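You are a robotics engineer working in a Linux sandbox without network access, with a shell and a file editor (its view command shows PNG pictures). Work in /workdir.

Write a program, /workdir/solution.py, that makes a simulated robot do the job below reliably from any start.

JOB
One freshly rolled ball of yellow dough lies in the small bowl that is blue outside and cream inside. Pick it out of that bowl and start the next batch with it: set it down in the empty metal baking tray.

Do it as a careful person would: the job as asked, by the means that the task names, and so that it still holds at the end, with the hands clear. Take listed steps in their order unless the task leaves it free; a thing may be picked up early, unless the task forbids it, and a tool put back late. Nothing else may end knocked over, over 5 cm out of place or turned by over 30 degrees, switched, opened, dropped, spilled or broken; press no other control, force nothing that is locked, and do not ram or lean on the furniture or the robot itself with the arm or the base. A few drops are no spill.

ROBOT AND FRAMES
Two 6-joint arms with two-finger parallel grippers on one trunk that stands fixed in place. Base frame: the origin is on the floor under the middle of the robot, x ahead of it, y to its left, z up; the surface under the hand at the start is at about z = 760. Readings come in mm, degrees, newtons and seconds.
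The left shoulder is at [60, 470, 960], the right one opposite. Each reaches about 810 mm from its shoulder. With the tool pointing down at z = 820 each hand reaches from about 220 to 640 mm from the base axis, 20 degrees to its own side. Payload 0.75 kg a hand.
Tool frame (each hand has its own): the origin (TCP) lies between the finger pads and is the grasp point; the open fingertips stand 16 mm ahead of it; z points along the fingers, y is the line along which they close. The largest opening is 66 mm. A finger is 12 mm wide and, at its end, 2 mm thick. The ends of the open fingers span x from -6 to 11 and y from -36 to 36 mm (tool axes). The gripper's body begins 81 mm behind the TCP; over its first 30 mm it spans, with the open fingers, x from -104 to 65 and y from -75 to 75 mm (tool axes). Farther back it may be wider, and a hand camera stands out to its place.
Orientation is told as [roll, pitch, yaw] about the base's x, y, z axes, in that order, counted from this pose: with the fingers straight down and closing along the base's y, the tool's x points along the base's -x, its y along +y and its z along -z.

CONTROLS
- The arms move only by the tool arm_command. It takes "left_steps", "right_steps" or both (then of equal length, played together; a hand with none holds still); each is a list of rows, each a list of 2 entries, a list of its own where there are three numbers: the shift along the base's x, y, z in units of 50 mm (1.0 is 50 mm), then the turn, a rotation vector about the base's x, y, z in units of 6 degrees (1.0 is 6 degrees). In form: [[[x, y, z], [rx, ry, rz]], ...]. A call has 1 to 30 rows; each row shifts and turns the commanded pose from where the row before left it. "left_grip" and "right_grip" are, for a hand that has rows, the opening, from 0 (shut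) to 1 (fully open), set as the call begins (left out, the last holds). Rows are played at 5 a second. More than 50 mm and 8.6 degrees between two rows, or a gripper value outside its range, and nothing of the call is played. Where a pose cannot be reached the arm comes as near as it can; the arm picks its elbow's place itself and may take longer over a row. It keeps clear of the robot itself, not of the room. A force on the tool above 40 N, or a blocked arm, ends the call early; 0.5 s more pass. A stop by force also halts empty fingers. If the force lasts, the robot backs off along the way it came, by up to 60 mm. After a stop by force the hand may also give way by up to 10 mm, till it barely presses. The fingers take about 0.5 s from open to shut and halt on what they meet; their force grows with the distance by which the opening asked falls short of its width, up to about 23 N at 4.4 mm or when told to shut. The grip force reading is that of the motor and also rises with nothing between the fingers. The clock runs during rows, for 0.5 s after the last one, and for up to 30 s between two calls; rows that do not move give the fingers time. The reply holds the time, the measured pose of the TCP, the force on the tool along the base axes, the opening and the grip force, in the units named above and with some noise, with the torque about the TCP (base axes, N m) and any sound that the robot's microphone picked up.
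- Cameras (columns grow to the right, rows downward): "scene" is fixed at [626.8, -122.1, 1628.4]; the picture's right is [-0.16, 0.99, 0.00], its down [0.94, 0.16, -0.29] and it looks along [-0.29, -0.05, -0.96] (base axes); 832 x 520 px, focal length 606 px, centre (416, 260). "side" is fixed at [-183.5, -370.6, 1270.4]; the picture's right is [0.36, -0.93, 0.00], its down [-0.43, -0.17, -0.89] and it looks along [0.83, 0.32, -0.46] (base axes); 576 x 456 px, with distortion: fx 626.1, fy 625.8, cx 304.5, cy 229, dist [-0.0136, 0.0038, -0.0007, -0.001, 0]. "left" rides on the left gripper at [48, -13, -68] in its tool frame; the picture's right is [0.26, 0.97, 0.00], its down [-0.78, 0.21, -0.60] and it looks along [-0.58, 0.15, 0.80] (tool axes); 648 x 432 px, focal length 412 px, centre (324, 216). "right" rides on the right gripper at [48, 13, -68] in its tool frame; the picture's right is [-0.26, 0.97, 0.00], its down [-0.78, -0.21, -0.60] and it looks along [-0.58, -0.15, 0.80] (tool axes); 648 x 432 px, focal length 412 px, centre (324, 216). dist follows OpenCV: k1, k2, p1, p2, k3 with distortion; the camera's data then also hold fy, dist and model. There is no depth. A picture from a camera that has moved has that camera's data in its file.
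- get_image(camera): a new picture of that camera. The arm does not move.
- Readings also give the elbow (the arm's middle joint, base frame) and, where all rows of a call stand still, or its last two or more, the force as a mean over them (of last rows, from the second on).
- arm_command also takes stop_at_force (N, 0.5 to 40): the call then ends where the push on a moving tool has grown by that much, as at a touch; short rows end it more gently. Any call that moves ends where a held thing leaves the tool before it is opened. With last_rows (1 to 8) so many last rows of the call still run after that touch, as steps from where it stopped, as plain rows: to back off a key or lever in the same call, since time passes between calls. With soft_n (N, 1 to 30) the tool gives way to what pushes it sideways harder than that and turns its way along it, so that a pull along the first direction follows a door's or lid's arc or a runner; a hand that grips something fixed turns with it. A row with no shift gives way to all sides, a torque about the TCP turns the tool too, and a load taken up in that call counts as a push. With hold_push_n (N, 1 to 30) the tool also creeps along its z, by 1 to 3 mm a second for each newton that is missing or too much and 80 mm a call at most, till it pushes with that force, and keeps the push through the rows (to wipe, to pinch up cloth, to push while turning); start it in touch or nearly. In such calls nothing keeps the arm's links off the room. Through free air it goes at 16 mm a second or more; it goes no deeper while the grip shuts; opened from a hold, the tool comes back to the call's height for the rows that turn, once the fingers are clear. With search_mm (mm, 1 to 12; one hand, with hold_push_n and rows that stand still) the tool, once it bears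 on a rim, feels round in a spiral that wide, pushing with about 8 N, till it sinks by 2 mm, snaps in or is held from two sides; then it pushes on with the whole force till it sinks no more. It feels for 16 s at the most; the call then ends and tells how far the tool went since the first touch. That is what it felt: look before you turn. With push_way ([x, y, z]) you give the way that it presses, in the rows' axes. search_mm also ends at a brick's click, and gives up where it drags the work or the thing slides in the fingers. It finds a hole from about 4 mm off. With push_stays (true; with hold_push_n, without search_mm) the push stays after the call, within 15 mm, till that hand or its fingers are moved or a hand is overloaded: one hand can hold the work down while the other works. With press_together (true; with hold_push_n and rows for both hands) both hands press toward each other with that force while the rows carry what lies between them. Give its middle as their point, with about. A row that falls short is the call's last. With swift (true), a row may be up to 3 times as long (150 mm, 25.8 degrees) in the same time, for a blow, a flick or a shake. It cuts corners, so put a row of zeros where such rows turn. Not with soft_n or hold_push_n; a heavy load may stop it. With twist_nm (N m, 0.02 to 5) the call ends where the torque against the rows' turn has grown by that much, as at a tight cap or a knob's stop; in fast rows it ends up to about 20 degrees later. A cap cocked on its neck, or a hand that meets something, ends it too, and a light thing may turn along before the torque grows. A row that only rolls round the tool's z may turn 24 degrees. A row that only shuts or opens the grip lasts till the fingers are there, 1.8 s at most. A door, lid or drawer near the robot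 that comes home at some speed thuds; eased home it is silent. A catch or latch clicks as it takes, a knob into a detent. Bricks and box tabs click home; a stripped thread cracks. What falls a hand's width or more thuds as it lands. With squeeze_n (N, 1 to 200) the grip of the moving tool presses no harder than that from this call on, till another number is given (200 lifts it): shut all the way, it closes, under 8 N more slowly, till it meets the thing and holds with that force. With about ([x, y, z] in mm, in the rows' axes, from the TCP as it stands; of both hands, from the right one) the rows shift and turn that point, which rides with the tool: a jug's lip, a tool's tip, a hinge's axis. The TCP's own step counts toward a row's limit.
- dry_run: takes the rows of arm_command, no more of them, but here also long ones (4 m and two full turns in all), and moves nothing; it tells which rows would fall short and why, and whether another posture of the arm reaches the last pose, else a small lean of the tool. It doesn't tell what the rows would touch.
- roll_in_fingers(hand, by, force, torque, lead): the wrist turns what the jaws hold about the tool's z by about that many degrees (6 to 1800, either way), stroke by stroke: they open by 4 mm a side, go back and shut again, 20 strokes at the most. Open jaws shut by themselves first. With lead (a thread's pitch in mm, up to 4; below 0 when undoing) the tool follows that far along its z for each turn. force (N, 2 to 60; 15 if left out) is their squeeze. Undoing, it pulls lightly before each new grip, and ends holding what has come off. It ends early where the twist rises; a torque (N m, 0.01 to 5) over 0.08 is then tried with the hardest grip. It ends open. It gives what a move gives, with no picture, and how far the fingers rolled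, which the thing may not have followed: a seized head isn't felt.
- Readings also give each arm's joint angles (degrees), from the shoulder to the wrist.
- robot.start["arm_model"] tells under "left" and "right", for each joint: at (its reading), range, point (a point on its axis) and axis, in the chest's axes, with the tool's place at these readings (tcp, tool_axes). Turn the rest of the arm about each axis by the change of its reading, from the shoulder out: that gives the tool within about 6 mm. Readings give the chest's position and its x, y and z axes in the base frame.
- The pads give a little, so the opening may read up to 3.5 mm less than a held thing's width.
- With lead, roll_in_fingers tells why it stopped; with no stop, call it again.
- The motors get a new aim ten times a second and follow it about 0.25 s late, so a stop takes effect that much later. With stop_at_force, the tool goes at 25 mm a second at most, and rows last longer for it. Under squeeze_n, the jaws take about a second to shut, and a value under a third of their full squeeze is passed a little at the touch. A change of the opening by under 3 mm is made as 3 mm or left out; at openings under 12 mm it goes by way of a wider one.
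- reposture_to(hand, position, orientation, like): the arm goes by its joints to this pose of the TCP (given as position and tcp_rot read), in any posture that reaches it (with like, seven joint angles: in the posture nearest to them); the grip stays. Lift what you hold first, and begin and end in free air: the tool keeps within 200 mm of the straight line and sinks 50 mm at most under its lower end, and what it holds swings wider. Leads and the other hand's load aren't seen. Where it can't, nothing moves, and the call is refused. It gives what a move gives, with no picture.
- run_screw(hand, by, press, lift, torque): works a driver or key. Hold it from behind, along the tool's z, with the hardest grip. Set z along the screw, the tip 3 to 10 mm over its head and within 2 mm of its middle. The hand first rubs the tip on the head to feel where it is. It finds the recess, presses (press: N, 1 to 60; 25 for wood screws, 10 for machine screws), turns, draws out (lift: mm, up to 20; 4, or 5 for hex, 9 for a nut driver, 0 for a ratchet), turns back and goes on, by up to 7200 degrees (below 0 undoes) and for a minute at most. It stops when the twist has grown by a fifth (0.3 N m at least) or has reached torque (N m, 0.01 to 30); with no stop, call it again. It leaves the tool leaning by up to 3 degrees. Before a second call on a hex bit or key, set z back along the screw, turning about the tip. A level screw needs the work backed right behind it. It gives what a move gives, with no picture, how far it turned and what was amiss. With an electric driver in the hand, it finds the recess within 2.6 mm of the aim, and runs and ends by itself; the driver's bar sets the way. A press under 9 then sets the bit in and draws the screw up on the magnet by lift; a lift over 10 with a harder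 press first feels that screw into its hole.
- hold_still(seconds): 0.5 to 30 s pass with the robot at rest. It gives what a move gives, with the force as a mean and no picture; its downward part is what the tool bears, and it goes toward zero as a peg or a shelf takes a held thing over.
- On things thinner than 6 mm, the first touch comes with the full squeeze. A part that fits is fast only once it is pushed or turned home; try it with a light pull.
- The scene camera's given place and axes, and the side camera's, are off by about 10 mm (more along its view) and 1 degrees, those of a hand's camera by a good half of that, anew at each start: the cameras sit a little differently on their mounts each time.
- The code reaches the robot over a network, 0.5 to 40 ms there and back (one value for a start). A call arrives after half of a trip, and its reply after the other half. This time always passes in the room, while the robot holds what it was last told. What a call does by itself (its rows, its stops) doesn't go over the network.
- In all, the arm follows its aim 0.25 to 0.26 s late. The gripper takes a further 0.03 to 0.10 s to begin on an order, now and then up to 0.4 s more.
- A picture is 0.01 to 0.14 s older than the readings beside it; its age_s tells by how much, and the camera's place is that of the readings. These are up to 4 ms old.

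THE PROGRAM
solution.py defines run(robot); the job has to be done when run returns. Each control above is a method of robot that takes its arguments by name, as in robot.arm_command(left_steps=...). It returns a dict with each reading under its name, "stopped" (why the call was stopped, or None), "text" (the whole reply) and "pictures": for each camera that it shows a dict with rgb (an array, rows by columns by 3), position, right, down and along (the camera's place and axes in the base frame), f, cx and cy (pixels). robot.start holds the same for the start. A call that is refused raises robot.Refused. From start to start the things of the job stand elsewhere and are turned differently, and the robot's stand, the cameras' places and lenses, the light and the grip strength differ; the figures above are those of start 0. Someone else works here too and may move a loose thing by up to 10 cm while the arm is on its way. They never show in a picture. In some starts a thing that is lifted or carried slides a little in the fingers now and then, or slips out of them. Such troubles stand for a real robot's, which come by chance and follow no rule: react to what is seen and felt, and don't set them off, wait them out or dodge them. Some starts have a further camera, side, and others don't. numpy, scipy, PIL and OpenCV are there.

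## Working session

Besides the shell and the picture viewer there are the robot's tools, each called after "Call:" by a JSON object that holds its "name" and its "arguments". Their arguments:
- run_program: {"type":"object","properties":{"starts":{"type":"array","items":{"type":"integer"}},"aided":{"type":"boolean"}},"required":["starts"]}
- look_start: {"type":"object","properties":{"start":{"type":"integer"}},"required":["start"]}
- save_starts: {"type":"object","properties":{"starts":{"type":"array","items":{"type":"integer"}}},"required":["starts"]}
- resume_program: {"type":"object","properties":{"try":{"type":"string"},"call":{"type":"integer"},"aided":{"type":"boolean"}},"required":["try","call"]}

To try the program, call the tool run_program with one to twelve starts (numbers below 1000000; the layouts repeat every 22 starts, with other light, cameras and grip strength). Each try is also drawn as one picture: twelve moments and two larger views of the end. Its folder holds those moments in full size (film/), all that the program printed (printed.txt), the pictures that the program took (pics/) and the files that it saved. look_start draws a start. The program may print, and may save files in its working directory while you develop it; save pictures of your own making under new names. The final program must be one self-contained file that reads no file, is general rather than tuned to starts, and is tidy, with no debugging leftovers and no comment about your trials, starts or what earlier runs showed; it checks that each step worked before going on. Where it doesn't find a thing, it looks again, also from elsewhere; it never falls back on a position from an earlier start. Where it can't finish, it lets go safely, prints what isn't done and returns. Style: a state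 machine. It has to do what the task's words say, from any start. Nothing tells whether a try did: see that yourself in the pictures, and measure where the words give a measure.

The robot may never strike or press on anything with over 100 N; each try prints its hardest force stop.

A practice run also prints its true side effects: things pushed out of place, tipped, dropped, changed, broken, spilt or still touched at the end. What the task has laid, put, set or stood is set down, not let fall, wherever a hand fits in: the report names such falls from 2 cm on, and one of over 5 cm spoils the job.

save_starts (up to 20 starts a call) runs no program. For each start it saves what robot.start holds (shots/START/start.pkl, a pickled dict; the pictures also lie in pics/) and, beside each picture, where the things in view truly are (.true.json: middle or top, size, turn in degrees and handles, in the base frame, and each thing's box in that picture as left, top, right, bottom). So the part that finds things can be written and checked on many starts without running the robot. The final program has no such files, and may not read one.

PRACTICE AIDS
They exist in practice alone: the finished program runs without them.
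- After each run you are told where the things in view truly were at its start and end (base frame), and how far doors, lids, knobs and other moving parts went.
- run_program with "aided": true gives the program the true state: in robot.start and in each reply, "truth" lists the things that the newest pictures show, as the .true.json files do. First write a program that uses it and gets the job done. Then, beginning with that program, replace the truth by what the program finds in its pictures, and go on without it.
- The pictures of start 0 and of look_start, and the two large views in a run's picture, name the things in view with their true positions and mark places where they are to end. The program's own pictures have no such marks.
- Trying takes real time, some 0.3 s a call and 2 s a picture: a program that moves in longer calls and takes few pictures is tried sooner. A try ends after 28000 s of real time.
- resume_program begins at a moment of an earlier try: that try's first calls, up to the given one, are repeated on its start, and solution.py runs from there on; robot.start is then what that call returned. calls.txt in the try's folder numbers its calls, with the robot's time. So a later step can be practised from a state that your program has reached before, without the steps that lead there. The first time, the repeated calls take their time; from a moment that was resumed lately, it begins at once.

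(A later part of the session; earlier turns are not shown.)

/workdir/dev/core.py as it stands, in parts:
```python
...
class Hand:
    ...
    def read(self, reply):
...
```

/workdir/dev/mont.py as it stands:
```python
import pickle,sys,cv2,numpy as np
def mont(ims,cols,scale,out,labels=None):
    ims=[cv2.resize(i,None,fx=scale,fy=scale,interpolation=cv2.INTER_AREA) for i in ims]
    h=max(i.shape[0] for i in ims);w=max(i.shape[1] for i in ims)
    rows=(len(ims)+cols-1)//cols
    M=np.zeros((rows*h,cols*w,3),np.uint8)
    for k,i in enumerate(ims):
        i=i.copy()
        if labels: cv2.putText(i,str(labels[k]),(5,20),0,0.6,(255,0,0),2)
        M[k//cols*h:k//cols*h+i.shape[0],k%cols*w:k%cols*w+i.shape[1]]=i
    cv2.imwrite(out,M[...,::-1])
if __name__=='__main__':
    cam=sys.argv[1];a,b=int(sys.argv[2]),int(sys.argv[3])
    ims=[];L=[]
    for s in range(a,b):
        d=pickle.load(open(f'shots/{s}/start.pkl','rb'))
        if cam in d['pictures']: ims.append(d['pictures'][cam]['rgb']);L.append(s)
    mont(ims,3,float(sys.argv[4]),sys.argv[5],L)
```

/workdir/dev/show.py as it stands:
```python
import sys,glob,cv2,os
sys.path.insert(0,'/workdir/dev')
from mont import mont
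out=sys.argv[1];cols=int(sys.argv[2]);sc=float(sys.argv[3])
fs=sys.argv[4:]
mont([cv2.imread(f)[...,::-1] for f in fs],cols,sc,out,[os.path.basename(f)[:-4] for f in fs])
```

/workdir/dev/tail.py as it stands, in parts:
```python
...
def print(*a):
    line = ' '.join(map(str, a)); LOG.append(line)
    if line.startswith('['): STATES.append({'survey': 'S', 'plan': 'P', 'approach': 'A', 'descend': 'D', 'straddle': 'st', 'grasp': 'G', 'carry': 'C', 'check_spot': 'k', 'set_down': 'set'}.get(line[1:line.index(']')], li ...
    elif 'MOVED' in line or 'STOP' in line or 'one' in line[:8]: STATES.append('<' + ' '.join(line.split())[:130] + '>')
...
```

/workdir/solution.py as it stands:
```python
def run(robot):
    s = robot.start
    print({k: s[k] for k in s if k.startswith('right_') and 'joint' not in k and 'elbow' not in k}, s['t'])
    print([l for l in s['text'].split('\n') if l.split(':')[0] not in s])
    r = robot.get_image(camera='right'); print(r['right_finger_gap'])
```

Call:
{"name": "resume_program", "arguments": {"try": "026_start465700", "call": 29}}

```text
start 465700: the program crashed; ended at 32 s after 1 calls; force stops 0; side effects: none; picture: runs/031_start465700/film.png
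truly, at the start (base frame, mm): dough ball middle [400.0, -140.0, 778.0]; spare baking tray top [546.0, 249.0, 763.0], turned -103.0 degrees; small bowl middle [400.0, -140.0, 794.0], turned -90.0 degrees; spare baking tray middle [546.0, 249.0, 774.0], turned -103.0 degrees; dough ball middle [650.0, -166.0, 774.0]; dough ball middle [662.0, -210.0, 773.0]
truly, at the end (base frame, mm): dough ball middle [400.0, -139.0, 778.0]; spare baking tray top [546.0, 249.0, 763.0], turned -103.0 degrees; small bowl middle [400.0, -140.0, 794.0], turned -90.0 degrees; dough ball middle [650.0, -166.0, 774.0]; dough ball middle [662.0, -210.0, 773.0]; dough ball middle [661.0, -261.0, 774.0]; tray of dough balls middle [666.0, -275.0, 774.0], turned -87.0 degrees; dough ball middle [699.0, -167.0, 774.0]; dough ball middle [614.0, -353.0, 773.0]; dough ball middle [697.0, -206.0, 772.0]; dough ball middle [661.0, -305.0, 772.0]; dough ball middle [702.0, -247.0, 773.0]; dough ball middle [661.0, -356.0, 774.0]; dough ball middle [740.0, -160.0, 773.0]; dough ball middle [707.0, -303.0, 773.0]; dough ball middle [752.0, -201.0, 774.0]
{'right_position': [405.1, -146.8, 787.8], 'right_tcp_rot': [-0.1, 0.4, 42.0], 'right_contact_force': [-2.2, -2.8, -1.3], 'right_mean force': [-2.31, -2.99, -1.23], 'right_wrist_torque': [0.13, -0.14, 0.01], 'right_finger_gap': 20.1, 'right_grip_force': 0.1} 31.7
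[]
Traceback (most recent call last):
  File "solution.py", line 5, in run
    r = robot.get_image(camera='right'); print(r['right_finger_gap'])
                                               ~^^^^^^^^^^^^^^^^^^^^
KeyError: 'right_finger_gap'
```

```bash
cd /workdir && cp dev/final_v2.py solution.py; for n in 028 029 030 031; do ls runs/${n}_start465700/pics/*right.png | tail -1; done > /tmp/l; cat /tmp/l; python dev/show.py /tmp/a.png 4 0.53 $(cat /tmp/l)
```

```text
runs/028_start465700/pics/021_right.png
runs/029_start465700/pics/023_right.png
runs/030_start465700/pics/035_right.png
runs/031_start465700/pics/037_right.png
```

View /tmp/a.png

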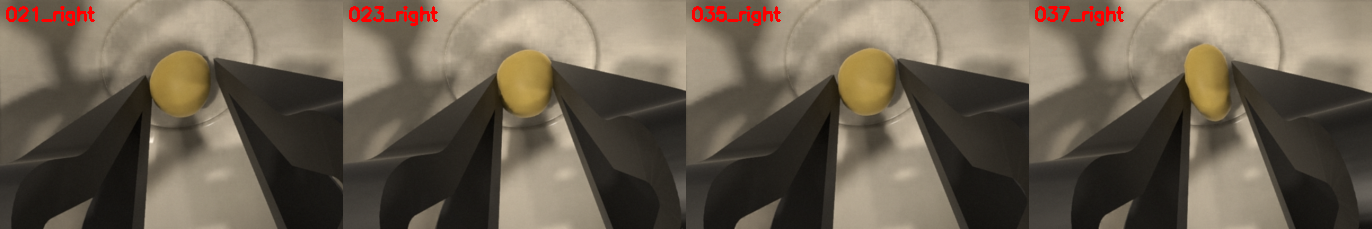

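```bash
cd /workdir && grep -l squeeze_n runs/*/solution.py dev/*.py; grep -h -n squeeze_n runs/*/solution.py | sort | uniq -c | head -20; for d in runs/004_start4 runs/005_start3 runs/006_start2 runs/007_start3 runs/011_start15 runs/012_start15 runs/013_start12 runs/014_start15 runs/017_start24; do echo == $d $(wc -l < $d/solution.py) $(wc -l < $d/printed.txt); done
```

```text
runs/004_start4/solution.py
runs/004_start6/solution.py
runs/005_start0/solution.py
runs/005_start3/solution.py
runs/005_start6/solution.py
runs/006_start14/solution.py
runs/006_start2/solution.py
runs/013_start12/solution.py
dev/p2_hand.py
      1 29:            k={'squeeze_n':2} if mode=='squeeze' and i==0 else {}
      7 340:        self.command([STILL] * rows, squeeze_n=squeeze, **{self.side + "_grip": gap / FULL_GAP})
== runs/004_start4 386 34
== runs/005_start3 395 27
== runs/006_start2 379 15
== runs/007_start3 751 105
== runs/011_start15 13 12
== runs/012_start15 19 3
== runs/013_start12 32 21
== runs/014_start15 18 8
== runs/017_start24 31 17
```

```bash
cd /workdir && for d in runs/011_start15 runs/012_start15 runs/013_start12 runs/014_start15 runs/017_start24; do echo "== $d"; cat $d/solution.py; cut -c1-260 $d/printed.txt; done; sed -n 332,345p runs/006_start2/solution.py; grep -n "grip(" runs/006_start2/solution.py
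```

```text
== runs/011_start15
import numpy as np
np.set_printoptions(precision=1, suppress=True, linewidth=200)
S=[[0,0,0],[0,0,0]]
def run(robot):
    def cmd(tag, rows, gap=None, **k):
        if gap is not None: k['right_grip']=gap/66
        r=robot.arm_command(right_steps=rows, **k)
        i=robot.get_image(camera='right')
        B=[t for t in i['truth'] if t['name']=='dough ball' and t['centre'][0]<500]
        print(tag, r['t'], r['right_position'], r['right_tcp_rot'][:2], 'gap', r['right_finger_gap'], r['right_grip_force'], r['stopped'], B and (B[0]['centre'], B[0]['top_z']))
    cmd('pre', [[[0,0,3/50],[0,0,0]],S,S], 29.5)
    cmd('close', [S]*3, 22.0)
    for i in range(10): cmd('up', [[[0,0,4/50],[0,0,0]],S])
pre 19.5 [401.6, -140.0, 786.1] [0.0, -0.3] gap 30.0 0.0 None ([400.0, -140.0, 778.0], 791.0)
close 20.6 [401.5, -140.0, 786.1] [0.0, -0.3] gap 22.1 0.2 None ([400.0, -140.0, 778.0], 791.0)
up 21.5 [400.2, -141.3, 786.4] [0.0, 0.2] gap 22.0 0.4 None ([399.0, -141.0, 778.0], 791.0)
up 22.5 [399.2, -142.7, 786.3] [-0.1, 0.7] gap 22.0 0.6 None ([397.0, -142.0, 778.0], 792.0)
up 23.4 [398.4, -143.2, 786.6] [-0.1, 1.1] gap 22.0 0.2 None ([397.0, -143.0, 778.0], 792.0)
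up 24.3 [397.1, -144.2, 786.7] [-0.1, 1.5] gap 22.0 0.2 None ([395.0, -144.0, 778.0], 792.0)
up 25.3 [396.9, -144.2, 790.0] [-0.1, 1.5] gap 22.0 0.5 None ([395.0, -144.0, 781.0], 795.0)
up 26.2 [396.5, -144.8, 793.8] [-0.2, 1.7] gap 22.0 0.2 None ([394.0, -145.0, 785.0], 799.0)
up 27.1 [396.3, -144.9, 796.4] [-0.2, 1.9] gap 22.0 0.3 None ([394.0, -145.0, 788.0], 802.0)
up 28.1 [396.3, -144.6, 800.6] [-0.2, 1.8] gap 22.0 0.6 None ([394.0, -144.0, 792.0], 806.0)
up 29.0 [396.5, -144.4, 804.9] [-0.2, 1.8] gap 22.0 0.4 None ([394.0, -144.0, 796.0], 810.0)
up 29.9 [396.8, -144.1, 808.8] [-0.2, 1.9] gap 22.0 0.2 None ([394.0, -144.0, 800.0], 814.0)
== runs/012_start15
import numpy as np
np.set_printoptions(precision=1, suppress=True, linewidth=200)
S=[[0,0,0],[0,0,0]]
def up(mm, dx=0, dy=0, rot=(0,0,0)): return [[dx/50,dy/50,mm/50],[r/6 for r in rot]]
def fast(total, pace):
    count=int(np.ceil(1.35*total/pace)); s=np.sqrt(np.sin(np.pi*(np.arange(count)+0.5)/count)); return [up(total*x) for x in s/s.sum()]
def make(robot, side):
    def cmd(tag, rows, gap=None, **k):
        if gap is not None: k[side+'_grip']=gap/66
        r=robot.arm_command(**{side+'_steps':rows}, **k)
        i=robot.get_image(camera=side); p=np.array(r[side+'_position'])
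        B=sorted([t for t in i['truth'] if t['name']=='dough ball'], key=lambda t: np.linalg.norm(p-t['centre']))
        print(tag, r['t'], p, r[side+'_tcp_rot'][:2], 'gap', r[side+'_finger_gap'], r[side+'_grip_force'], r['stopped'], B and (B[0]['centre'], B[0]['top_z']))
    return cmd
def run(robot):
    cmd=make(robot,'right')
    cmd('pre', [up(3),S,S], 29.5)
    cmd('close', [S]*3, 22.0)
    cmd('up', fast(98,25))
pre 19.5 [ 401.6 -140.   786.2] [0.0, -0.3] gap 30.0 0.1 None ([400.0, -140.0, 778.0], 791.0)
close 20.6 [ 401.5 -140.   786.2] [0.0, -0.3] gap 22.1 0.6 None ([400.0, -140.0, 778.0], 791.0)
up 22.3 [ 399.4 -142.1  866.4] [-0.1, 1.8] gap 22.0 0.1 None ([396.0, -141.0, 858.0], 872.0)
== runs/013_start12
import numpy as np
np.set_printoptions(precision=1, suppress=True, linewidth=200)
S=[[0,0,0],[0,0,0]]
def up(mm, dx=0, dy=0, rot=(0,0,0)): return [[dx/50,dy/50,mm/50],[r/6 for r in rot]]
def fast(total, pace):
    count=int(np.ceil(1.35*total/pace)); s=np.sqrt(np.sin(np.pi*(np.arange(count)+0.5)/count)); return [up(total*x) for x in s/s.sum()]
def make(robot, side):
    def cmd(tag, rows, gap=None, **k):
        if gap is not None: k[side+'_grip']=gap/66
        r=robot.arm_command(**{side+'_steps':rows}, **k)
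        i=robot.get_image(camera=side); p=np.array(r[side+'_position'])
        B=sorted([t for t in i['truth'] if t['name']=='dough ball'], key=lambda t: np.linalg.norm(p-t['centre']))
        print(tag, r['t'], p, r[side+'_tcp_rot'][:2], 'gap', r[side+'_finger_gap'], r[side+'_grip_force'], r['stopped'], B and (B[0]['centre'], B[0]['top_z']))
    return cmd
def run(robot):
    sign=[1]
    def go(gap=None, n=1, still=False, **k):
        sign[0]*=-1
        rows=[S]*n if still else [up(0.6*sign[0]/n)]*n
        if gap is not None: k['right_grip']=gap/66
        r=robot.arm_command(right_steps=rows, **k)
        return r['t'], r['right_finger_gap']
    for mode in ('still','move','squeeze'):
      for x in (22.0, 21.96, 22.3, 22.6, 23.6, 24.6, 24.8):
        go(40, 3)
        t0,g0=go(round(x)+8, 3)
        out=[]
        for i in range(4):
            k={'squeeze_n':2} if mode=='squeeze' and i==0 else {}
            t,g=go(x if i==0 else None, 1, still=(mode=='still' and i==0), **k)
            out.append('%.1f:%.1f'%(t-t0,g))
        print(mode, x, g0, ' '.join(out))
still 22.0 30.1 0.9:22.0 1.7:22.0 2.4:22.0 3.1:22.0
still 21.96 30.1 0.9:22.0 1.7:22.0 2.4:22.0 3.2:22.0
still 22.3 30.1 1.0:22.0 1.7:22.0 2.5:22.0 3.2:22.0
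still 22.6 31.1 0.7:23.1 1.4:23.1 2.2:23.1 2.9:23.1
still 23.6 31.8 1.1:24.1 1.9:24.1 2.6:24.1 3.3:24.1
still 24.6 32.9 0.9:24.8 1.7:24.8 2.4:24.8 3.1:24.8
still 24.8 32.9 1.0:24.8 1.7:24.8 2.4:24.8 3.2:24.8
move 22.0 30.1 0.9:22.0 1.6:22.0 2.4:22.0 3.1:22.0
move 21.96 30.1 0.9:22.0 1.7:22.0 2.4:22.0 3.1:22.0
move 22.3 30.1 0.9:22.0 1.7:22.0 2.4:22.0 3.1:22.0
move 22.6 31.1 0.9:23.1 1.7:23.1 2.4:23.1 3.2:23.1
move 23.6 31.8 1.0:24.1 1.7:24.1 2.5:24.1 3.2:24.1
move 24.6 32.9 0.9:24.8 1.6:24.8 2.4:24.8 3.1:24.8
move 24.8 32.9 0.9:24.8 1.7:24.8 2.4:24.8 3.1:24.8
squeeze 22.0 30.1 0.9:21.3 1.7:21.3 2.4:21.3 3.2:21.3
squeeze 21.96 30.4 1.2:20.3 1.9:20.3 2.6:20.3 3.4:20.3
squeeze 22.3 30.4 1.0:23.4 1.7:23.4 2.5:23.4 3.2:23.4
squeeze 22.6 30.4 0.9:23.4 1.6:23.4 2.4:23.4 3.1:23.4
squeeze 23.6 31.1 1.1:22.4 1.9:22.4 2.6:22.4 3.3:22.4
squeeze 24.6 33.2 1.1:23.4 1.9:23.4 2.6:23.4 3.4:23.4
squeeze 24.8 33.2 1.2:23.4 1.9:23.4 2.6:23.4 3.4:23.4
== runs/014_start15
import numpy as np
np.set_printoptions(precision=1, suppress=True, linewidth=200)
S=[[0,0,0],[0,0,0]]
def up(mm, dx=0, dy=0, rot=(0,0,0)): return [[dx/50,dy/50,mm/50],[r/6 for r in rot]]
def fast(total, pace):
    count=int(np.ceil(1.35*total/pace)); s=np.sqrt(np.sin(np.pi*(np.arange(count)+0.5)/count)); return [up(total*x) for x in s/s.sum()]
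def make(robot, side):
    def cmd(tag, rows, gap=None, **k):
        if gap is not None: k[side+'_grip']=gap/66
        r=robot.arm_command(**{side+'_steps':rows}, **k)
        i=robot.get_image(camera=side); p=np.array(r[side+'_position'])
        B=sorted([t for t in i['truth'] if t['name']=='dough ball'], key=lambda t: np.linalg.norm(p-t['centre']))
        print(tag, r['t'], p, r[side+'_tcp_rot'][:2], 'gap', r[side+'_finger_gap'], r[side+'_grip_force'], r['stopped'], B and (B[0]['centre'], B[0]['top_z']))
    return cmd
def run(robot):
    cmd=make(robot,'right')
    cmd('rest', [S])
    for i in range(7): cmd('up', [up(4),S])
rest 21.6 [ 401.6 -140.1  786.2] [0.0, -0.3] gap 22.3 0.1 None ([400.0, -140.0, 778.0], 792.0)
up 22.5 [ 400.2 -140.9  786.2] [0.0, 0.1] gap 22.3 0.0 None ([399.0, -140.0, 778.0], 792.0)
up 23.4 [ 399.6 -142.1  786.4] [0.0, 0.6] gap 22.3 0.0 None ([398.0, -141.0, 778.0], 792.0)
up 24.4 [ 397.9 -143.1  786.6] [0.0, 1.1] gap 22.3 0.0 None ([397.0, -142.0, 778.0], 793.0)
up 25.3 [ 396.6 -144.5  786.8] [0.0, 1.6] gap 22.3 0.0 None ([397.0, -143.0, 778.0], 792.0)
up 26.2 [ 396.1 -144.9  790. ] [0.0, 1.8] gap 22.3 0.1 None ([398.0, -142.0, 778.0], 792.0)
up 27.1 [ 396.2 -144.6  792.6] [0.0, 1.9] gap 22.3 0.0 None ([398.0, -141.0, 778.0], 792.0)
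up 28.1 [ 396.1 -144.8  796.5] [0.0, 1.9] gap 22.3 0.0 None ([397.0, -142.0, 779.0], 793.0)
== runs/017_start24
import numpy as np
np.set_printoptions(precision=1, suppress=True, linewidth=200)
S=[[0,0,0],[0,0,0]]
def up(mm, dx=0, dy=0, rot=(0,0,0)): return [[dx/50,dy/50,mm/50],[r/6 for r in rot]]
def fast(total, pace):
    count=int(np.ceil(1.35*total/pace)); s=np.sqrt(np.sin(np.pi*(np.arange(count)+0.5)/count)); return [up(total*x) for x in s/s.sum()]
def make(robot, side):
    def cmd(tag, rows, gap=None, **k):
        if gap is not None: k[side+'_grip']=gap/66
        r=robot.arm_command(**{side+'_steps':rows}, **k)
        i=robot.get_image(camera=side); p=np.array(r[side+'_position'])
        B=sorted([t for t in i['truth'] if t['name']=='dough ball'], key=lambda t: np.linalg.norm(p-t['centre']))
        print(tag, r['t'], p, r[side+'_tcp_rot'][:2], 'gap', r[side+'_finger_gap'], r[side+'_grip_force'], r['stopped'], B and (B[0]['centre'], B[0]['top_z']))
    return cmd
def run(robot):
    def go(tag, gap=None, rows=[S], look=False):
        k={} if gap is None else {'right_grip':gap/66}
        r=robot.arm_command(right_steps=rows, **k)
        T=''
        if look:
            i=robot.get_image(camera='right')
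            T=[t['centre'] for t in i['truth'] if t['name'] in ('dough ball','small bowl') and t['centre'][0]<500]
        print(tag, r['t'], np.array(r['right_position']), r['right_tcp_rot'][:2], 'F', np.array(r.get('right_mean force') or r['right_contact_force']), r['right_finger_gap'], r['right_grip_force'], T)
    print(robot.start['right_position'])
    go('up3', None, [up(3),S,S], True)
    target=23
    for i in range(3):
        step=(8,3)[i%2]
        go('open',36); go('pre',target+step); go('close',target,[S]*3)
        go('s'); go('s',None,[S]*4,True)
        target-=2
[401.1, -138.8, 787.7]
up3 20.2 [ 401.1 -139.2  787.5] [0.0, -0.3] F [1.6 2.6 2.5] 39.9 0.0 [[400.0, -140.0, 778.0], [400.0, -140.0, 794.0]]
open 21.1 [ 400.  -141.1  785.3] [-0.1, -0.1] F [4.7 5.  2.5] 36.0 0.1 
pre 22.0 [ 399.6 -140.8  785.2] [0.0, -0.1] F [3.1 3.4 1.5] 31.1 0.2 
close 23.3 [ 399.4 -140.9  785. ] [0.2, -0.1] F [1.6 2.6 1.4] 23.1 0.6 
s 24.0 [ 399.4 -141.   785. ] [0.2, 0.0] F [1.4 2.2 1.3] 23.1 0.1 
s 25.3 [ 399.4 -141.1  784.8] [0.2, 0.0] F [1.1 2.  1.2] 23.1 0.0 [[400.0, -140.0, 778.0], [400.0, -140.0, 794.0]]
open 26.3 [ 400.5 -142.   785. ] [0.1, 0.0] F [ 0.1 -0.2  2.5] 36.0 0.0 
pre 27.2 [ 400.1 -141.7  784.9] [-0.1, 0.0] F [-1.9 -2.2  1.1] 24.1 0.3 
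close 29.0 [ 400.  -141.7  784.8] [0.0, 0.0] F [-1.  -1.   1.1] 22.0 0.1 
s 29.7 [ 400.  -141.7  784.8] [0.0, 0.0] F [-1.8 -2.1  0.9] 22.0 0.1 
s 31.0 [ 399.9 -141.9  785. ] [0.0, 0.0] F [-1.4 -1.9  0.9] 22.0 0.0 [[401.0, -140.0, 778.0], [399.0, -139.0, 794.0]]
open 31.9 [ 401.1 -142.9  785. ] [0.0, 0.0] F [ 0.8 -0.5  2.5] 35.7 0.1 
pre 32.6 [ 400.  -142.   785.2] [0.2, 0.0] F [-0.6 -0.9  1.6] 26.9 0.0 
close 33.7 [ 400.3 -142.3  785.1] [0.0, 0.0] F [-1.4 -1.6  0.9] 18.9 0.8 
s 34.4 [ 400.2 -142.3  785.1] [0.0, 0.0] F [-1.4 -2.4  1. ] 18.9 0.3 
s 35.7 [ 400.1 -142.3  785. ] [0.0, 0.0] F [-1.4 -2.1  0.9] 18.9 0.3 [[402.0, -141.0, 778.0], [395.0, -136.0, 794.0]]
        rows = [[(shift * share / 50).tolist(), (spin * share / 6).tolist()] for share in shares / shares.sum()]
        for first in range(0, count, 30):
            stopped = self.command(rows[first:first + 30], **options)
            if stopped:
                return stopped
        return None

    def grip(self, gap, squeeze=200, rows=4):
        self.command([STILL] * rows, squeeze_n=squeeze, **{self.side + "_grip": gap / FULL_GAP})

    def look(self):
        """A picture of the hand's camera, with its geometry in the tool frame."""
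        self.img = self.robot.get_image(camera=self.side)
        view = View(self.img["pictures"][self.side])
339:    def grip(self, gap, squeeze=200, rows=4):
```

```bash
cd /workdir && cat > dev/pinch2.py <<'E'
import sys,glob,re,numpy as np
rows=[]
for d in sorted(sum([glob.glob(a) for a in sys.argv[1:]],[])):
    try: L=open(d+'/log.txt').read().split('\n')
    except: continue
    H=[];w=None;k=0
    for l in L:
        m=re.match(r'\s+#\d+ (\S+) (\w) \[(.*?)\].*F \[(.*?)\] gap (\S+) f (\S+)',l)
        if m: H.append((float(m[1]),float(m[5]),float(m[6]))); side=m[2]
        m=re.match(r'\s+see#\d+ tool \[(.*?)\].* w (\S+) oval (\S+)',l)
        if m: w=float(m[2]); k=0
        m=re.match(r'\s+pinch (\S+) -> (\S+) (\w+)',l)
        if m:
            k+=1; base=np.median(np.diff([h[0] for h in H[-9:]]))
            rows.append((H[-10][0]-H[-11][0]-base,H[-11][0]-H[-12][0]-base,w-float(m[2]),np.mean([h[2] for h in H[-8:]]),float(m[2])-round(float(m[1])),k,side,d[5:]))
print(len(rows))
R=np.array([r[:6] for r in rows])
for lo,hi in ((-1,.05),(.05,.15),(.15,.25),(.25,.35),(.35,.45),(.45,.6),(.6,2)):
    m=(R[:,0]>=lo)&(R[:,0]<hi)
    print('extra %.2f-%.2f n=%d'%(lo,hi,m.sum()),'err',np.sort(R[m,4]).round(1)[[0,m.sum()//2,-1]] if m.any() else '','force',np.sort(R[m,3]).round(2)[:8])
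for r in sorted(rows,key=lambda r:r[3])[:16]: print('close+%.2f pre+%.2f pen %.1f f %.2f err %.1f try %d %s %s'%r)
for lo,hi in ((0,3.25),(3.25,3.5),(3.5,3.75),(3.75,4),(4,4.5),(4.5,5.5),(5.5,12)):
    m=(R[:,2]>=lo)&(R[:,2]<hi); print('pen',lo,hi,m.sum(),'weak',(R[m,3]<=0.14).sum(),'median f',np.median(R[m,3]).round(2))
E
python dev/pinch2.py 'runs/01[89]_*' 'runs/02[012347]_*'
```

```text
136
extra -1.00-0.05 n=30 err [-2.5  0.   0.2] force [0.18 0.2  0.2  0.21 0.21 0.21 0.22 0.22]
extra 0.05-0.15 n=11 err [-2.2  0.   0.1] force [0.14 0.15 0.15 0.22 0.24 0.25 0.29 0.29]
extra 0.15-0.25 n=58 err [-1.5  0.1  1.1] force [0.11 0.12 0.14 0.16 0.16 0.18 0.18 0.19]
extra 0.25-0.35 n=25 err [-2.1  0.   0.2] force [0.11 0.14 0.16 0.19 0.2  0.21 0.24 0.24]
extra 0.35-0.45 n=7 err [0.  0.1 0.8] force [0.05 0.2  0.22 0.26 0.29 0.32 0.36]
extra 0.45-0.60 n=2 err [0.3 1.2 1.2] force [0.04 0.32]
extra 0.60-2.00 n=2 err [0.5 1.  1. ] force [0.04 0.05]
close+0.70 pre+0.20 pen 3.1 f 0.04 err 0.5 try 1 l 023_start163449
close+0.50 pre+0.20 pen 2.7 f 0.04 err 1.2 try 1 r 024_start280636
close+1.20 pre+0.20 pen 2.4 f 0.05 err 1.0 try 1 r 021_start51
close+0.40 pre+0.10 pen 2.7 f 0.05 err 0.8 try 1 r 023_start368501
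close+0.25 pre+0.15 pen 5.7 f 0.11 err -0.2 try 2 r 023_start368501
close+0.20 pre+0.20 pen 3.7 f 0.11 err 0.1 try 1 l 024_start312707
close+0.20 pre+0.20 pen 3.4 f 0.12 err 0.2 try 1 r 022_start935910
close+0.30 pre+0.20 pen 3.9 f 0.14 err -0.9 try 1 r 021_start48
close+0.10 pre+0.20 pen 3.2 f 0.14 err 0.1 try 1 l 022_start671556
close+0.20 pre+0.10 pen 3.8 f 0.14 err 0.0 try 1 l 024_start883617
close+0.10 pre+0.20 pen 7.3 f 0.15 err -1.7 try 2 l 023_start163449
close+0.05 pre+0.15 pen 3.3 f 0.15 err -0.1 try 1 r 020_start999983
close+0.20 pre+0.00 pen 3.0 f 0.16 err 0.1 try 1 l 027_start465700
close+0.30 pre+0.20 pen 3.5 f 0.16 err -0.4 try 1 r 021_start45
close+0.20 pre+0.00 pen 3.4 f 0.16 err 0.0 try 1 r 021_start49
close+0.20 pre+0.20 pen 3.8 f 0.17 err 0.1 try 1 r 020_start70013
pen 0 3.25 22 weak 5 median f 0.24
pen 3.25 3.5 35 weak 1 median f 0.26
pen 3.5 3.75 37 weak 1 median f 0.28
pen 3.75 4 18 weak 2 median f 0.32
pen 4 4.5 3 weak 0 median f 0.29
pen 4.5 5.5 8 weak 0 median f 0.27
pen 5.5 12 13 weak 1 median f 0.28
```

```bash
cd /workdir && md5sum solution.py dev/core.py runs/026_start465700/solution.py
```

```text
723063d5654040979266a83e3afe450d  solution.py
723063d5654040979266a83e3afe450d  dev/core.py
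723063d5654040979266a83e3afe450d  runs/026_start465700/solution.py
```

Call:
{"name": "run_program", "arguments": {"starts": [297737,278577,118925,809749,860527,112221,307913,128725,833959,116585,155725,643445]}}

```text
start 297737: the program ran to its end; ended at 121 s after 103 calls; force stops 0; side effects: none; picture: runs/032_start297737/film.png
truly, at the start (base frame, mm): dough ball middle [400.0, -40.0, 778.0]; spare baking tray top [547.0, 229.0, 763.0], turned 180.0 degrees; small bowl middle [400.0, -40.0, 794.0], turned -90.0 degrees; spare baking tray middle [547.0, 229.0, 774.0], turned 180.0 degrees; dough ball middle [614.0, -253.0, 773.0]; dough ball middle [650.0, -66.0, 774.0]; dough ball middle [662.0, -110.0, 773.0]; dough ball middle [661.0, -161.0, 774.0]; dough ball middle [661.0, -205.0, 772.0]; tray of dough balls middle [666.0, -175.0, 774.0], turned -87.0 degrees; dough ball middle [661.0, -256.0, 774.0]; dough ball middle [697.0, -106.0, 772.0]; dough ball middle [699.0, -67.0, 774.0]; dough ball middle [702.0, -147.0, 773.0]; dough ball middle [707.0, -203.0, 773.0]; dough ball middle [673.0, -303.0, 774.0]
truly, at the end (base frame, mm): dough ball middle [572.0, 241.0, 772.0]; spare baking tray top [547.0, 229.0, 763.0], turned 180.0 degrees; spare baking tray middle [547.0, 229.0, 774.0], turned 180.0 degrees
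Done: the dough ball lies in the empty baking tray.

start 278577: the program ran to its end; ended at 54 s after 44 calls; force stops 0; side effects: none; picture: runs/032_start278577/film.png
truly, at the start (base frame, mm): dough ball middle [400.0, -340.0, 778.0]; spare baking tray top [570.0, 13.0, 763.0], turned -93.0 degrees; small bowl middle [400.0, -340.0, 794.0], turned -90.0 degrees; dough ball middle [650.0, -366.0, 774.0]; spare baking tray middle [570.0, 13.0, 774.0], turned -93.0 degrees; dough ball middle [662.0, -409.0, 773.0]; dough ball middle [661.0, -461.0, 774.0]; dough ball middle [614.0, -552.0, 773.0]; dough ball middle [699.0, -367.0, 774.0]; tray of dough balls middle [666.0, -474.0, 774.0], turned -87.0 degrees; dough ball middle [661.0, -505.0, 772.0]; dough ball middle [697.0, -406.0, 772.0]; dough ball middle [702.0, -447.0, 773.0]; dough ball middle [661.0, -555.0, 774.0]
truly, at the end (base frame, mm): dough ball middle [487.0, -47.0, 772.0]; spare baking tray top [568.0, 13.0, 763.0], turned -93.0 degrees; small bowl middle [400.0, -340.0, 794.0], turned -90.0 degrees; countertop oven timer dial middle [643.0, 358.0, 1025.0], turned to 0.0 degrees (shut 0.0, open 270.0); countertop oven temperature dial middle [643.0, 358.0, 1147.0], turned to 0.0 degrees (shut 0.0, open 270.0); dough ball middle [614.0, -552.0, 773.0]
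truly, parts that move: countertop oven timer dial turns from 0 (shut) to 270 (open) degrees: 0 at the start, 0 to 0 on the way, 0 at the end; countertop oven temperature dial turns from 0 (shut) to 270 (open) degrees: 0 at the start, 0 to 0 on the way, 0 at the end
Done: the dough ball lies in the empty baking tray.

start 118925: the program ran to its end; ended at 112 s after 90 calls; force stops 0; side effects: none; picture: runs/032_start118925/film.png
truly, at the start (base frame, mm): dough ball middle [400.0, -140.0, 778.0]; spare baking tray top [553.0, 132.0, 763.0], turned 89.0 degrees; small bowl middle [400.0, -140.0, 794.0], turned -90.0 degrees; spare baking tray middle [553.0, 132.0, 774.0], turned 89.0 degrees; dough ball middle [650.0, -166.0, 774.0]; dough ball middle [662.0, -210.0, 773.0]; dough ball middle [614.0, -353.0, 773.0]; dough ball middle [661.0, -261.0, 774.0]; dough ball middle [661.0, -305.0, 772.0]; tray of dough balls middle [666.0, -275.0, 774.0], turned -87.0 degrees; dough ball middle [697.0, -206.0, 772.0]; dough ball middle [699.0, -167.0, 774.0]; dough ball middle [702.0, -247.0, 773.0]; dough ball middle [661.0, -356.0, 774.0]; dough ball middle [707.0, -303.0, 773.0]; dough ball middle [740.0, -160.0, 773.0]
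truly, at the end (base frame, mm): dough ball middle [534.0, 165.0, 771.0]; spare baking tray top [553.0, 132.0, 763.0], turned 89.0 degrees; small bowl middle [400.0, -140.0, 794.0], turned -90.0 degrees; dough ball middle [614.0, -353.0, 773.0]
Done: the dough ball lies in the empty baking tray.

start 809749: the program ran to its end; ended at 110 s after 89 calls; force stops 0; side effects: none; picture: runs/032_start809749/film.png
truly, at the start (base frame, mm): dough ball middle [400.0, -140.0, 778.0]; spare baking tray top [546.0, 152.0, 763.0], turned 4.0 degrees; small bowl middle [400.0, -140.0, 794.0], turned -90.0 degrees; spare baking tray middle [546.0, 152.0, 774.0], turned 4.0 degrees; dough ball middle [650.0, -166.0, 774.0]; dough ball middle [662.0, -210.0, 773.0]; dough ball middle [661.0, -261.0, 774.0]; dough ball middle [614.0, -353.0, 773.0]; tray of dough balls middle [666.0, -275.0, 774.0], turned -87.0 degrees; dough ball middle [661.0, -305.0, 772.0]; dough ball middle [697.0, -206.0, 772.0]; dough ball middle [699.0, -167.0, 774.0]; dough ball middle [702.0, -247.0, 773.0]; dough ball middle [661.0, -356.0, 774.0]; dough ball middle [707.0, -303.0, 773.0]; dough ball middle [740.0, -160.0, 773.0]
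truly, at the end (base frame, mm): dough ball middle [543.0, 170.0, 772.0]; spare baking tray top [546.0, 152.0, 763.0], turned 4.0 degrees; small bowl middle [400.0, -140.0, 794.0], turned -90.0 degrees; dough ball middle [614.0, -353.0, 773.0]
Done: the dough ball lies in the empty baking tray.

start 860527: the program ran to its end; ended at 55 s after 45 calls; force stops 0; side effects: none; picture: runs/032_start860527/film.png
truly, at the start (base frame, mm): dough ball middle [400.0, -340.0, 778.0]; spare baking tray top [540.0, 21.0, 763.0], turned 14.0 degrees; small bowl middle [400.0, -340.0, 794.0], turned -90.0 degrees; spare baking tray middle [540.0, 21.0, 774.0], turned 14.0 degrees; dough ball middle [650.0, -366.0, 774.0]; dough ball middle [662.0, -410.0, 773.0]; dough ball middle [699.0, -367.0, 774.0]; dough ball middle [661.0, -461.0, 774.0]; dough ball middle [697.0, -406.0, 772.0]; tray of dough balls middle [666.0, -475.0, 774.0], turned -87.0 degrees; dough ball middle [614.0, -553.0, 773.0]; dough ball middle [661.0, -505.0, 772.0]; dough ball middle [702.0, -447.0, 773.0]
truly, at the end (base frame, mm): dough ball middle [492.0, -55.0, 772.0]; spare baking tray top [538.0, 21.0, 763.0], turned 14.0 degrees; small bowl middle [400.0, -340.0, 794.0], turned -90.0 degrees; dough ball middle [614.0, -553.0, 773.0]
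Done: the dough ball lies in the empty baking tray.

start 112221: the program ran to its end; ended at 112 s after 93 calls; force stops 0; side effects: none; picture: runs/032_start112221/film.png
truly, at the start (base frame, mm): dough ball middle [400.0, -140.0, 778.0]; spare baking tray top [540.0, 128.0, 763.0], turned 3.0 degrees; small bowl middle [400.0, -140.0, 794.0], turned -90.0 degrees; spare baking tray middle [540.0, 128.0, 774.0], turned 3.0 degrees; dough ball middle [650.0, -166.0, 774.0]; dough ball middle [662.0, -210.0, 773.0]; dough ball middle [661.0, -261.0, 774.0]; dough ball middle [614.0, -353.0, 773.0]; dough ball middle [699.0, -167.0, 774.0]; tray of dough balls middle [666.0, -275.0, 774.0], turned -87.0 degrees; dough ball middle [697.0, -206.0, 772.0]; dough ball middle [661.0, -305.0, 772.0]
truly, at the end (base frame, mm): dough ball middle [517.0, 161.0, 772.0]; spare baking tray top [540.0, 129.0, 763.0], turned 3.0 degrees; small bowl middle [400.0, -140.0, 794.0], turned -90.0 degrees; dough ball middle [614.0, -353.0, 773.0]
Done: the dough ball lies in the empty baking tray.

start 307913: the program ran to its end; ended at 58 s after 48 calls; force stops 0; side effects: none; picture: runs/032_start307913/film.png
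truly, at the start (base frame, mm): dough ball middle [400.0, -340.0, 778.0]; spare baking tray top [530.0, -24.0, 763.0], turned -12.0 degrees; small bowl middle [400.0, -340.0, 794.0], turned -90.0 degrees; dough ball middle [650.0, -366.0, 774.0]; dough ball middle [662.0, -410.0, 773.0]; dough ball middle [661.0, -461.0, 774.0]; dough ball middle [614.0, -553.0, 773.0]; spare baking tray middle [530.0, -24.0, 774.0], turned -12.0 degrees; dough ball middle [661.0, -505.0, 772.0]; tray of dough balls middle [666.0, -475.0, 774.0], turned -87.0 degrees; dough ball middle [697.0, -406.0, 772.0]; dough ball middle [699.0, -367.0, 774.0]; dough ball middle [702.0, -447.0, 773.0]; dough ball middle [661.0, -556.0, 774.0]; dough ball middle [707.0, -503.0, 773.0]; dough ball middle [740.0, -360.0, 773.0]
truly, at the end (base frame, mm): dough ball middle [454.0, -61.0, 772.0]; spare baking tray top [528.0, -24.0, 763.0], turned -13.0 degrees; small bowl middle [400.0, -340.0, 794.0], turned -90.0 degrees; countertop oven timer dial middle [643.0, 358.0, 1025.0], turned to 0.0 degrees (shut 0.0, open 270.0); dough ball middle [614.0, -553.0, 773.0]
truly, parts that move: countertop oven timer dial turns from 0 (shut) to 270 (open) degrees: 0 at the start, 0 to 0 on the way, 0 at the end
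Done: the dough ball lies in the empty baking tray.

start 128725: the program ran to its end; ended at 114 s after 95 calls; force stops 0; side effects: none; picture: runs/032_start128725/film.png
truly, at the start (base frame, mm): dough ball middle [400.0, -140.0, 778.0]; spare baking tray top [622.0, 242.0, 763.0], turned 90.0 degrees; small bowl middle [400.0, -140.0, 794.0], turned -90.0 degrees; spare baking tray middle [622.0, 242.0, 774.0], turned 90.0 degrees; dough ball middle [650.0, -166.0, 774.0]; dough ball middle [662.0, -210.0, 773.0]; dough ball middle [661.0, -261.0, 774.0]; dough ball middle [699.0, -167.0, 774.0]; dough ball middle [697.0, -206.0, 772.0]; tray of dough balls middle [666.0, -275.0, 774.0], turned -87.0 degrees; dough ball middle [614.0, -353.0, 773.0]; dough ball middle [661.0, -305.0, 772.0]; dough ball middle [702.0, -247.0, 773.0]
truly, at the end (base frame, mm): dough ball middle [588.0, 266.0, 771.0]; spare baking tray top [622.0, 242.0, 763.0], turned 90.0 degrees; small bowl middle [400.0, -140.0, 794.0], turned -90.0 degrees; dough ball middle [614.0, -353.0, 773.0]
Done: the dough ball lies in the empty baking tray.

start 833959: the program ran to its end; ended at 111 s after 94 calls; force stops 0; side effects: none; picture: runs/032_start833959/film.png
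truly, at the start (base frame, mm): dough ball middle [400.0, -140.0, 778.0]; spare baking tray top [535.0, 143.0, 763.0], turned 5.0 degrees; small bowl middle [400.0, -140.0, 794.0], turned -90.0 degrees; spare baking tray middle [535.0, 143.0, 774.0], turned 5.0 degrees; dough ball middle [650.0, -166.0, 774.0]; dough ball middle [662.0, -210.0, 773.0]; dough ball middle [661.0, -261.0, 774.0]; dough ball middle [614.0, -353.0, 773.0]
truly, at the end (base frame, mm): dough ball middle [523.0, 137.0, 771.0]; spare baking tray top [535.0, 144.0, 763.0], turned 5.0 degrees; small bowl middle [400.0, -140.0, 794.0], turned -90.0 degrees; dough ball middle [614.0, -353.0, 773.0]
Done: the dough ball lies in the empty baking tray.

start 116585: the program ran to its end; ended at 121 s after 102 calls; force stops 0; side effects: none; picture: runs/032_start116585/film.png
truly, at the start (base frame, mm): dough ball middle [400.0, -240.0, 778.0]; spare baking tray top [534.0, 95.0, 763.0], turned -175.0 degrees; small bowl middle [400.0, -240.0, 794.0], turned -90.0 degrees; spare baking tray middle [534.0, 95.0, 774.0], turned -175.0 degrees; dough ball middle [650.0, -266.0, 774.0]; dough ball middle [662.0, -310.0, 773.0]; dough ball middle [661.0, -361.0, 774.0]; dough ball middle [614.0, -453.0, 773.0]; tray of dough balls middle [666.0, -375.0, 774.0], turned -87.0 degrees; dough ball middle [661.0, -405.0, 772.0]; dough ball middle [699.0, -267.0, 774.0]; dough ball middle [697.0, -306.0, 772.0]; dough ball middle [702.0, -347.0, 773.0]; dough ball middle [661.0, -456.0, 774.0]; dough ball middle [707.0, -403.0, 773.0]; dough ball middle [740.0, -260.0, 773.0]
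truly, at the end (base frame, mm): dough ball middle [515.0, 146.0, 771.0]; spare baking tray top [534.0, 95.0, 763.0], turned -175.0 degrees; small bowl middle [400.0, -240.0, 794.0], turned -90.0 degrees; dough ball middle [614.0, -453.0, 773.0]
Done: the dough ball lies in the empty baking tray.

start 155725: the program ran to its end; ended at 115 s after 96 calls; force stops 0; side effects: none; picture: runs/032_start155725/film.png
truly, at the start (base frame, mm): dough ball middle [400.0, -40.0, 778.0]; spare baking tray top [545.0, 286.0, 763.0], turned -87.0 degrees; small bowl middle [400.0, -40.0, 794.0], turned -90.0 degrees; spare baking tray middle [545.0, 286.0, 774.0], turned -87.0 degrees; dough ball middle [650.0, -66.0, 774.0]; dough ball middle [662.0, -110.0, 773.0]; dough ball middle [614.0, -253.0, 773.0]; dough ball middle [661.0, -161.0, 774.0]; tray of dough balls middle [666.0, -175.0, 774.0], turned -87.0 degrees; dough ball middle [661.0, -205.0, 772.0]; dough ball middle [699.0, -67.0, 774.0]; dough ball middle [697.0, -106.0, 772.0]; dough ball middle [702.0, -147.0, 773.0]; dough ball middle [661.0, -256.0, 774.0]; dough ball middle [707.0, -203.0, 773.0]; dough ball middle [740.0, -60.0, 773.0]
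truly, at the end (base frame, mm): dough ball middle [540.0, 306.0, 772.0]; spare baking tray top [545.0, 286.0, 763.0], turned -87.0 degrees; spare baking tray middle [545.0, 286.0, 774.0], turned -87.0 degrees
Done: the dough ball lies in the empty baking tray.

start 643445: the program ran to its end; ended at 114 s after 93 calls; force stops 0; side effects: none; picture: runs/032_start643445/film.png
truly, at the start (base frame, mm): dough ball middle [400.0, -40.0, 778.0]; spare baking tray top [547.0, 229.0, 763.0], turned 180.0 degrees; small bowl middle [400.0, -40.0, 794.0], turned -90.0 degrees; spare baking tray middle [547.0, 229.0, 774.0], turned 180.0 degrees; dough ball middle [614.0, -253.0, 773.0]; dough ball middle [650.0, -66.0, 774.0]; dough ball middle [662.0, -110.0, 773.0]; dough ball middle [661.0, -161.0, 774.0]; dough ball middle [661.0, -205.0, 772.0]; tray of dough balls middle [666.0, -175.0, 774.0], turned -87.0 degrees; dough ball middle [661.0, -256.0, 774.0]; dough ball middle [697.0, -106.0, 772.0]; dough ball middle [699.0, -67.0, 774.0]; dough ball middle [702.0, -147.0, 773.0]; dough ball middle [707.0, -203.0, 773.0]; dough ball middle [673.0, -303.0, 774.0]
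truly, at the end (base frame, mm): dough ball middle [556.0, 223.0, 771.0]; spare baking tray top [547.0, 229.0, 763.0], turned 180.0 degrees; spare baking tray middle [547.0, 229.0, 774.0], turned 180.0 degrees
Done: the dough ball lies in the empty baking tray.
```

```bash
cd /workdir && for d in runs/032_*; do python - "$d" <<'E'
import sys,glob
d=sys.argv[1]
C=[l.split() for l in open(d+'/calls.txt')]
P=[f.split('_')[-1][0] for f in sorted(glob.glob(d+'/pics/*.png')) if '/000_' not in f]
out=[];n=0;i=0
for c in C:
    if c[-1]=='get_image':
        out.append((str(n) if n else '')+(P[i].upper() if P[i]=='s' else P[i])); n=0; i+=1
    else: n+=1
print(d[5:].ljust(16),' '.join(out))
E
done; python dev/show.py /tmp/a.png 3 0.54 $(for d in runs/032_*; do ls $d/pics/*_scene.png | tail -1; done); md5sum solution.py
```

```text
032_start112221  2S 1r 1r 1r 1r 1r 14r S 2r S 13S 1l 1l 1l 1l 1l 14l S 2l S 15S
032_start116585  2S 1r 1r 1r 1r 1r 13r S 2r S 14S 1l 1l 1l 1l 1l 25l S 2l S 13S
032_start118925  2S 1r 1r 1r 1r 1r 13r S 2r S 13S 1l 1l 1l 1l 1l 14l S 2l S 13S
032_start128725  2S 1r 1r 1r 1r 1r 1r 14r S 2r S 12S 1l 1l 1l 1l 1l 14l S 2l S 16S
032_start155725  2S 1r 1r 1r 1r 1r 1r 1r 14r S 2r S 13S 1l 1l 1l 1l 1l 14l S 3l S 13S
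032_start278577  2S 1r 1r 1r 1r 1r 13r S 2r S 11S
032_start297737  2S 1r 1r 1r 1r 1r 25r S 2r S 11S 1l 1l 1l 1l 1l 14l S 3l S 15S
032_start307913  2S 1r 1r 1r 1r 1r 1r 13r S 2r S 13S
032_start643445  2S 1r 1r 1r 1r 1r 1r 14r S 2r S 12S 1l 1l 1l 1l 1l 14l S 3l S 13S
032_start809749  2S 1r 1r 1r 1r 1r 13r S 2r S 12S 1l 1l 1l 1l 1l 14l S 2l S 13S
032_start833959  2S 1r 1r 1r 1r 1r 1r 1r 13r S 2r S 12S 1l 1l 1l 1l 1l 14l S 2l S 14S
032_start860527  2S 1r 1r 1r 1r 1r 13r S 2r S 12S
723063d5654040979266a83e3afe450d  solution.py
```

View /tmp/a.png

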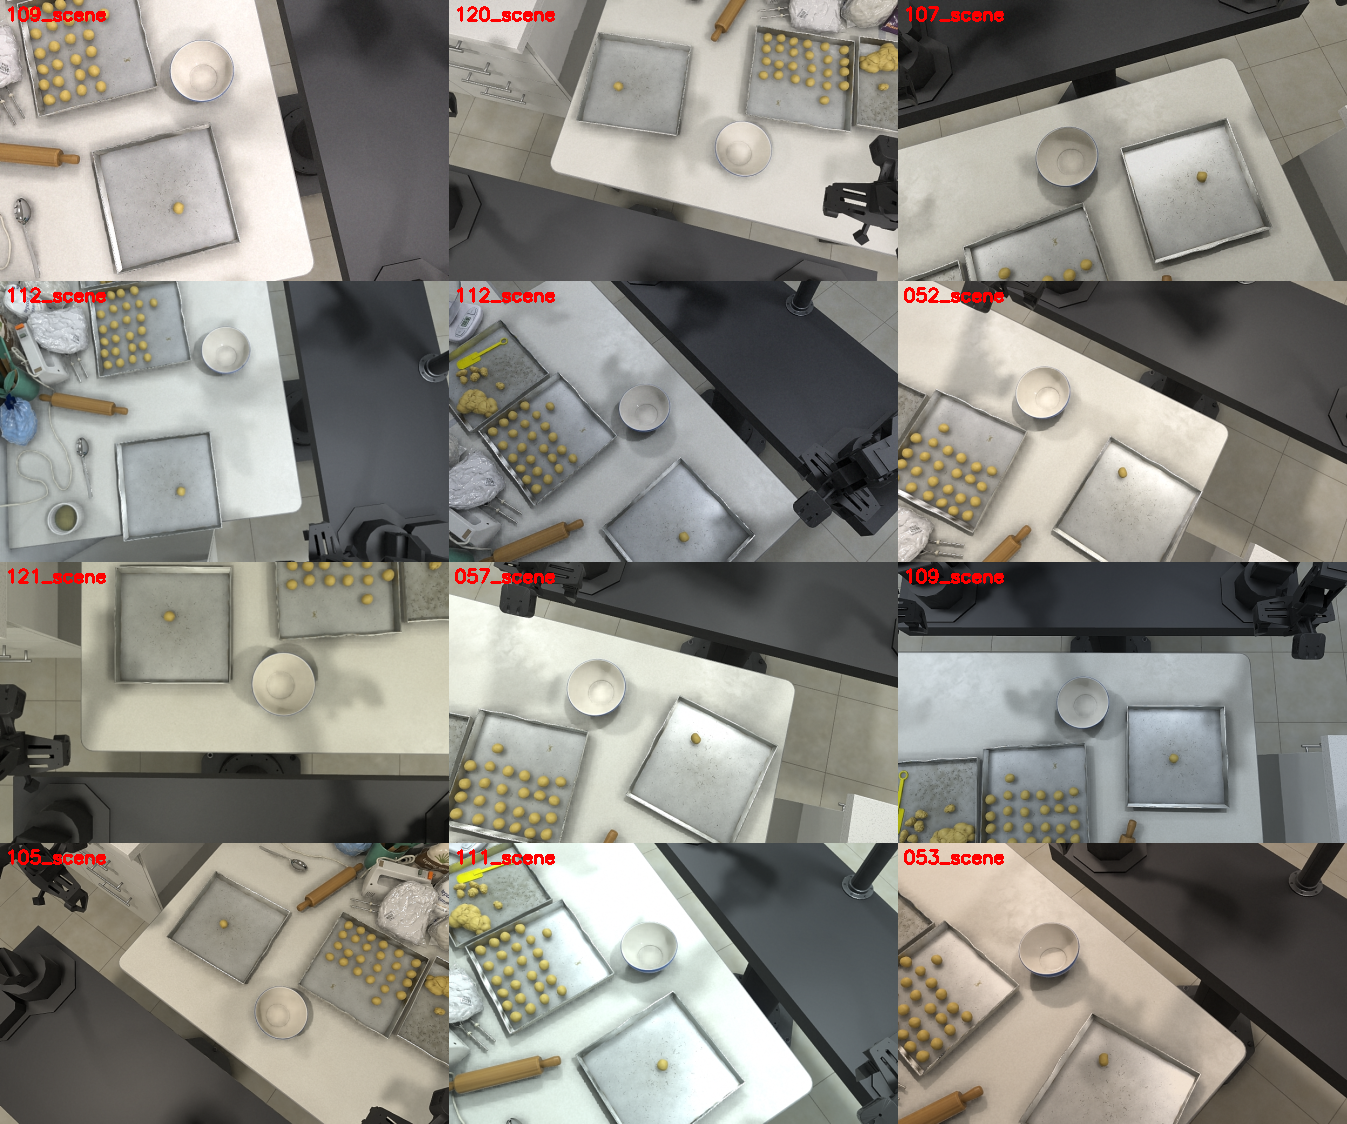

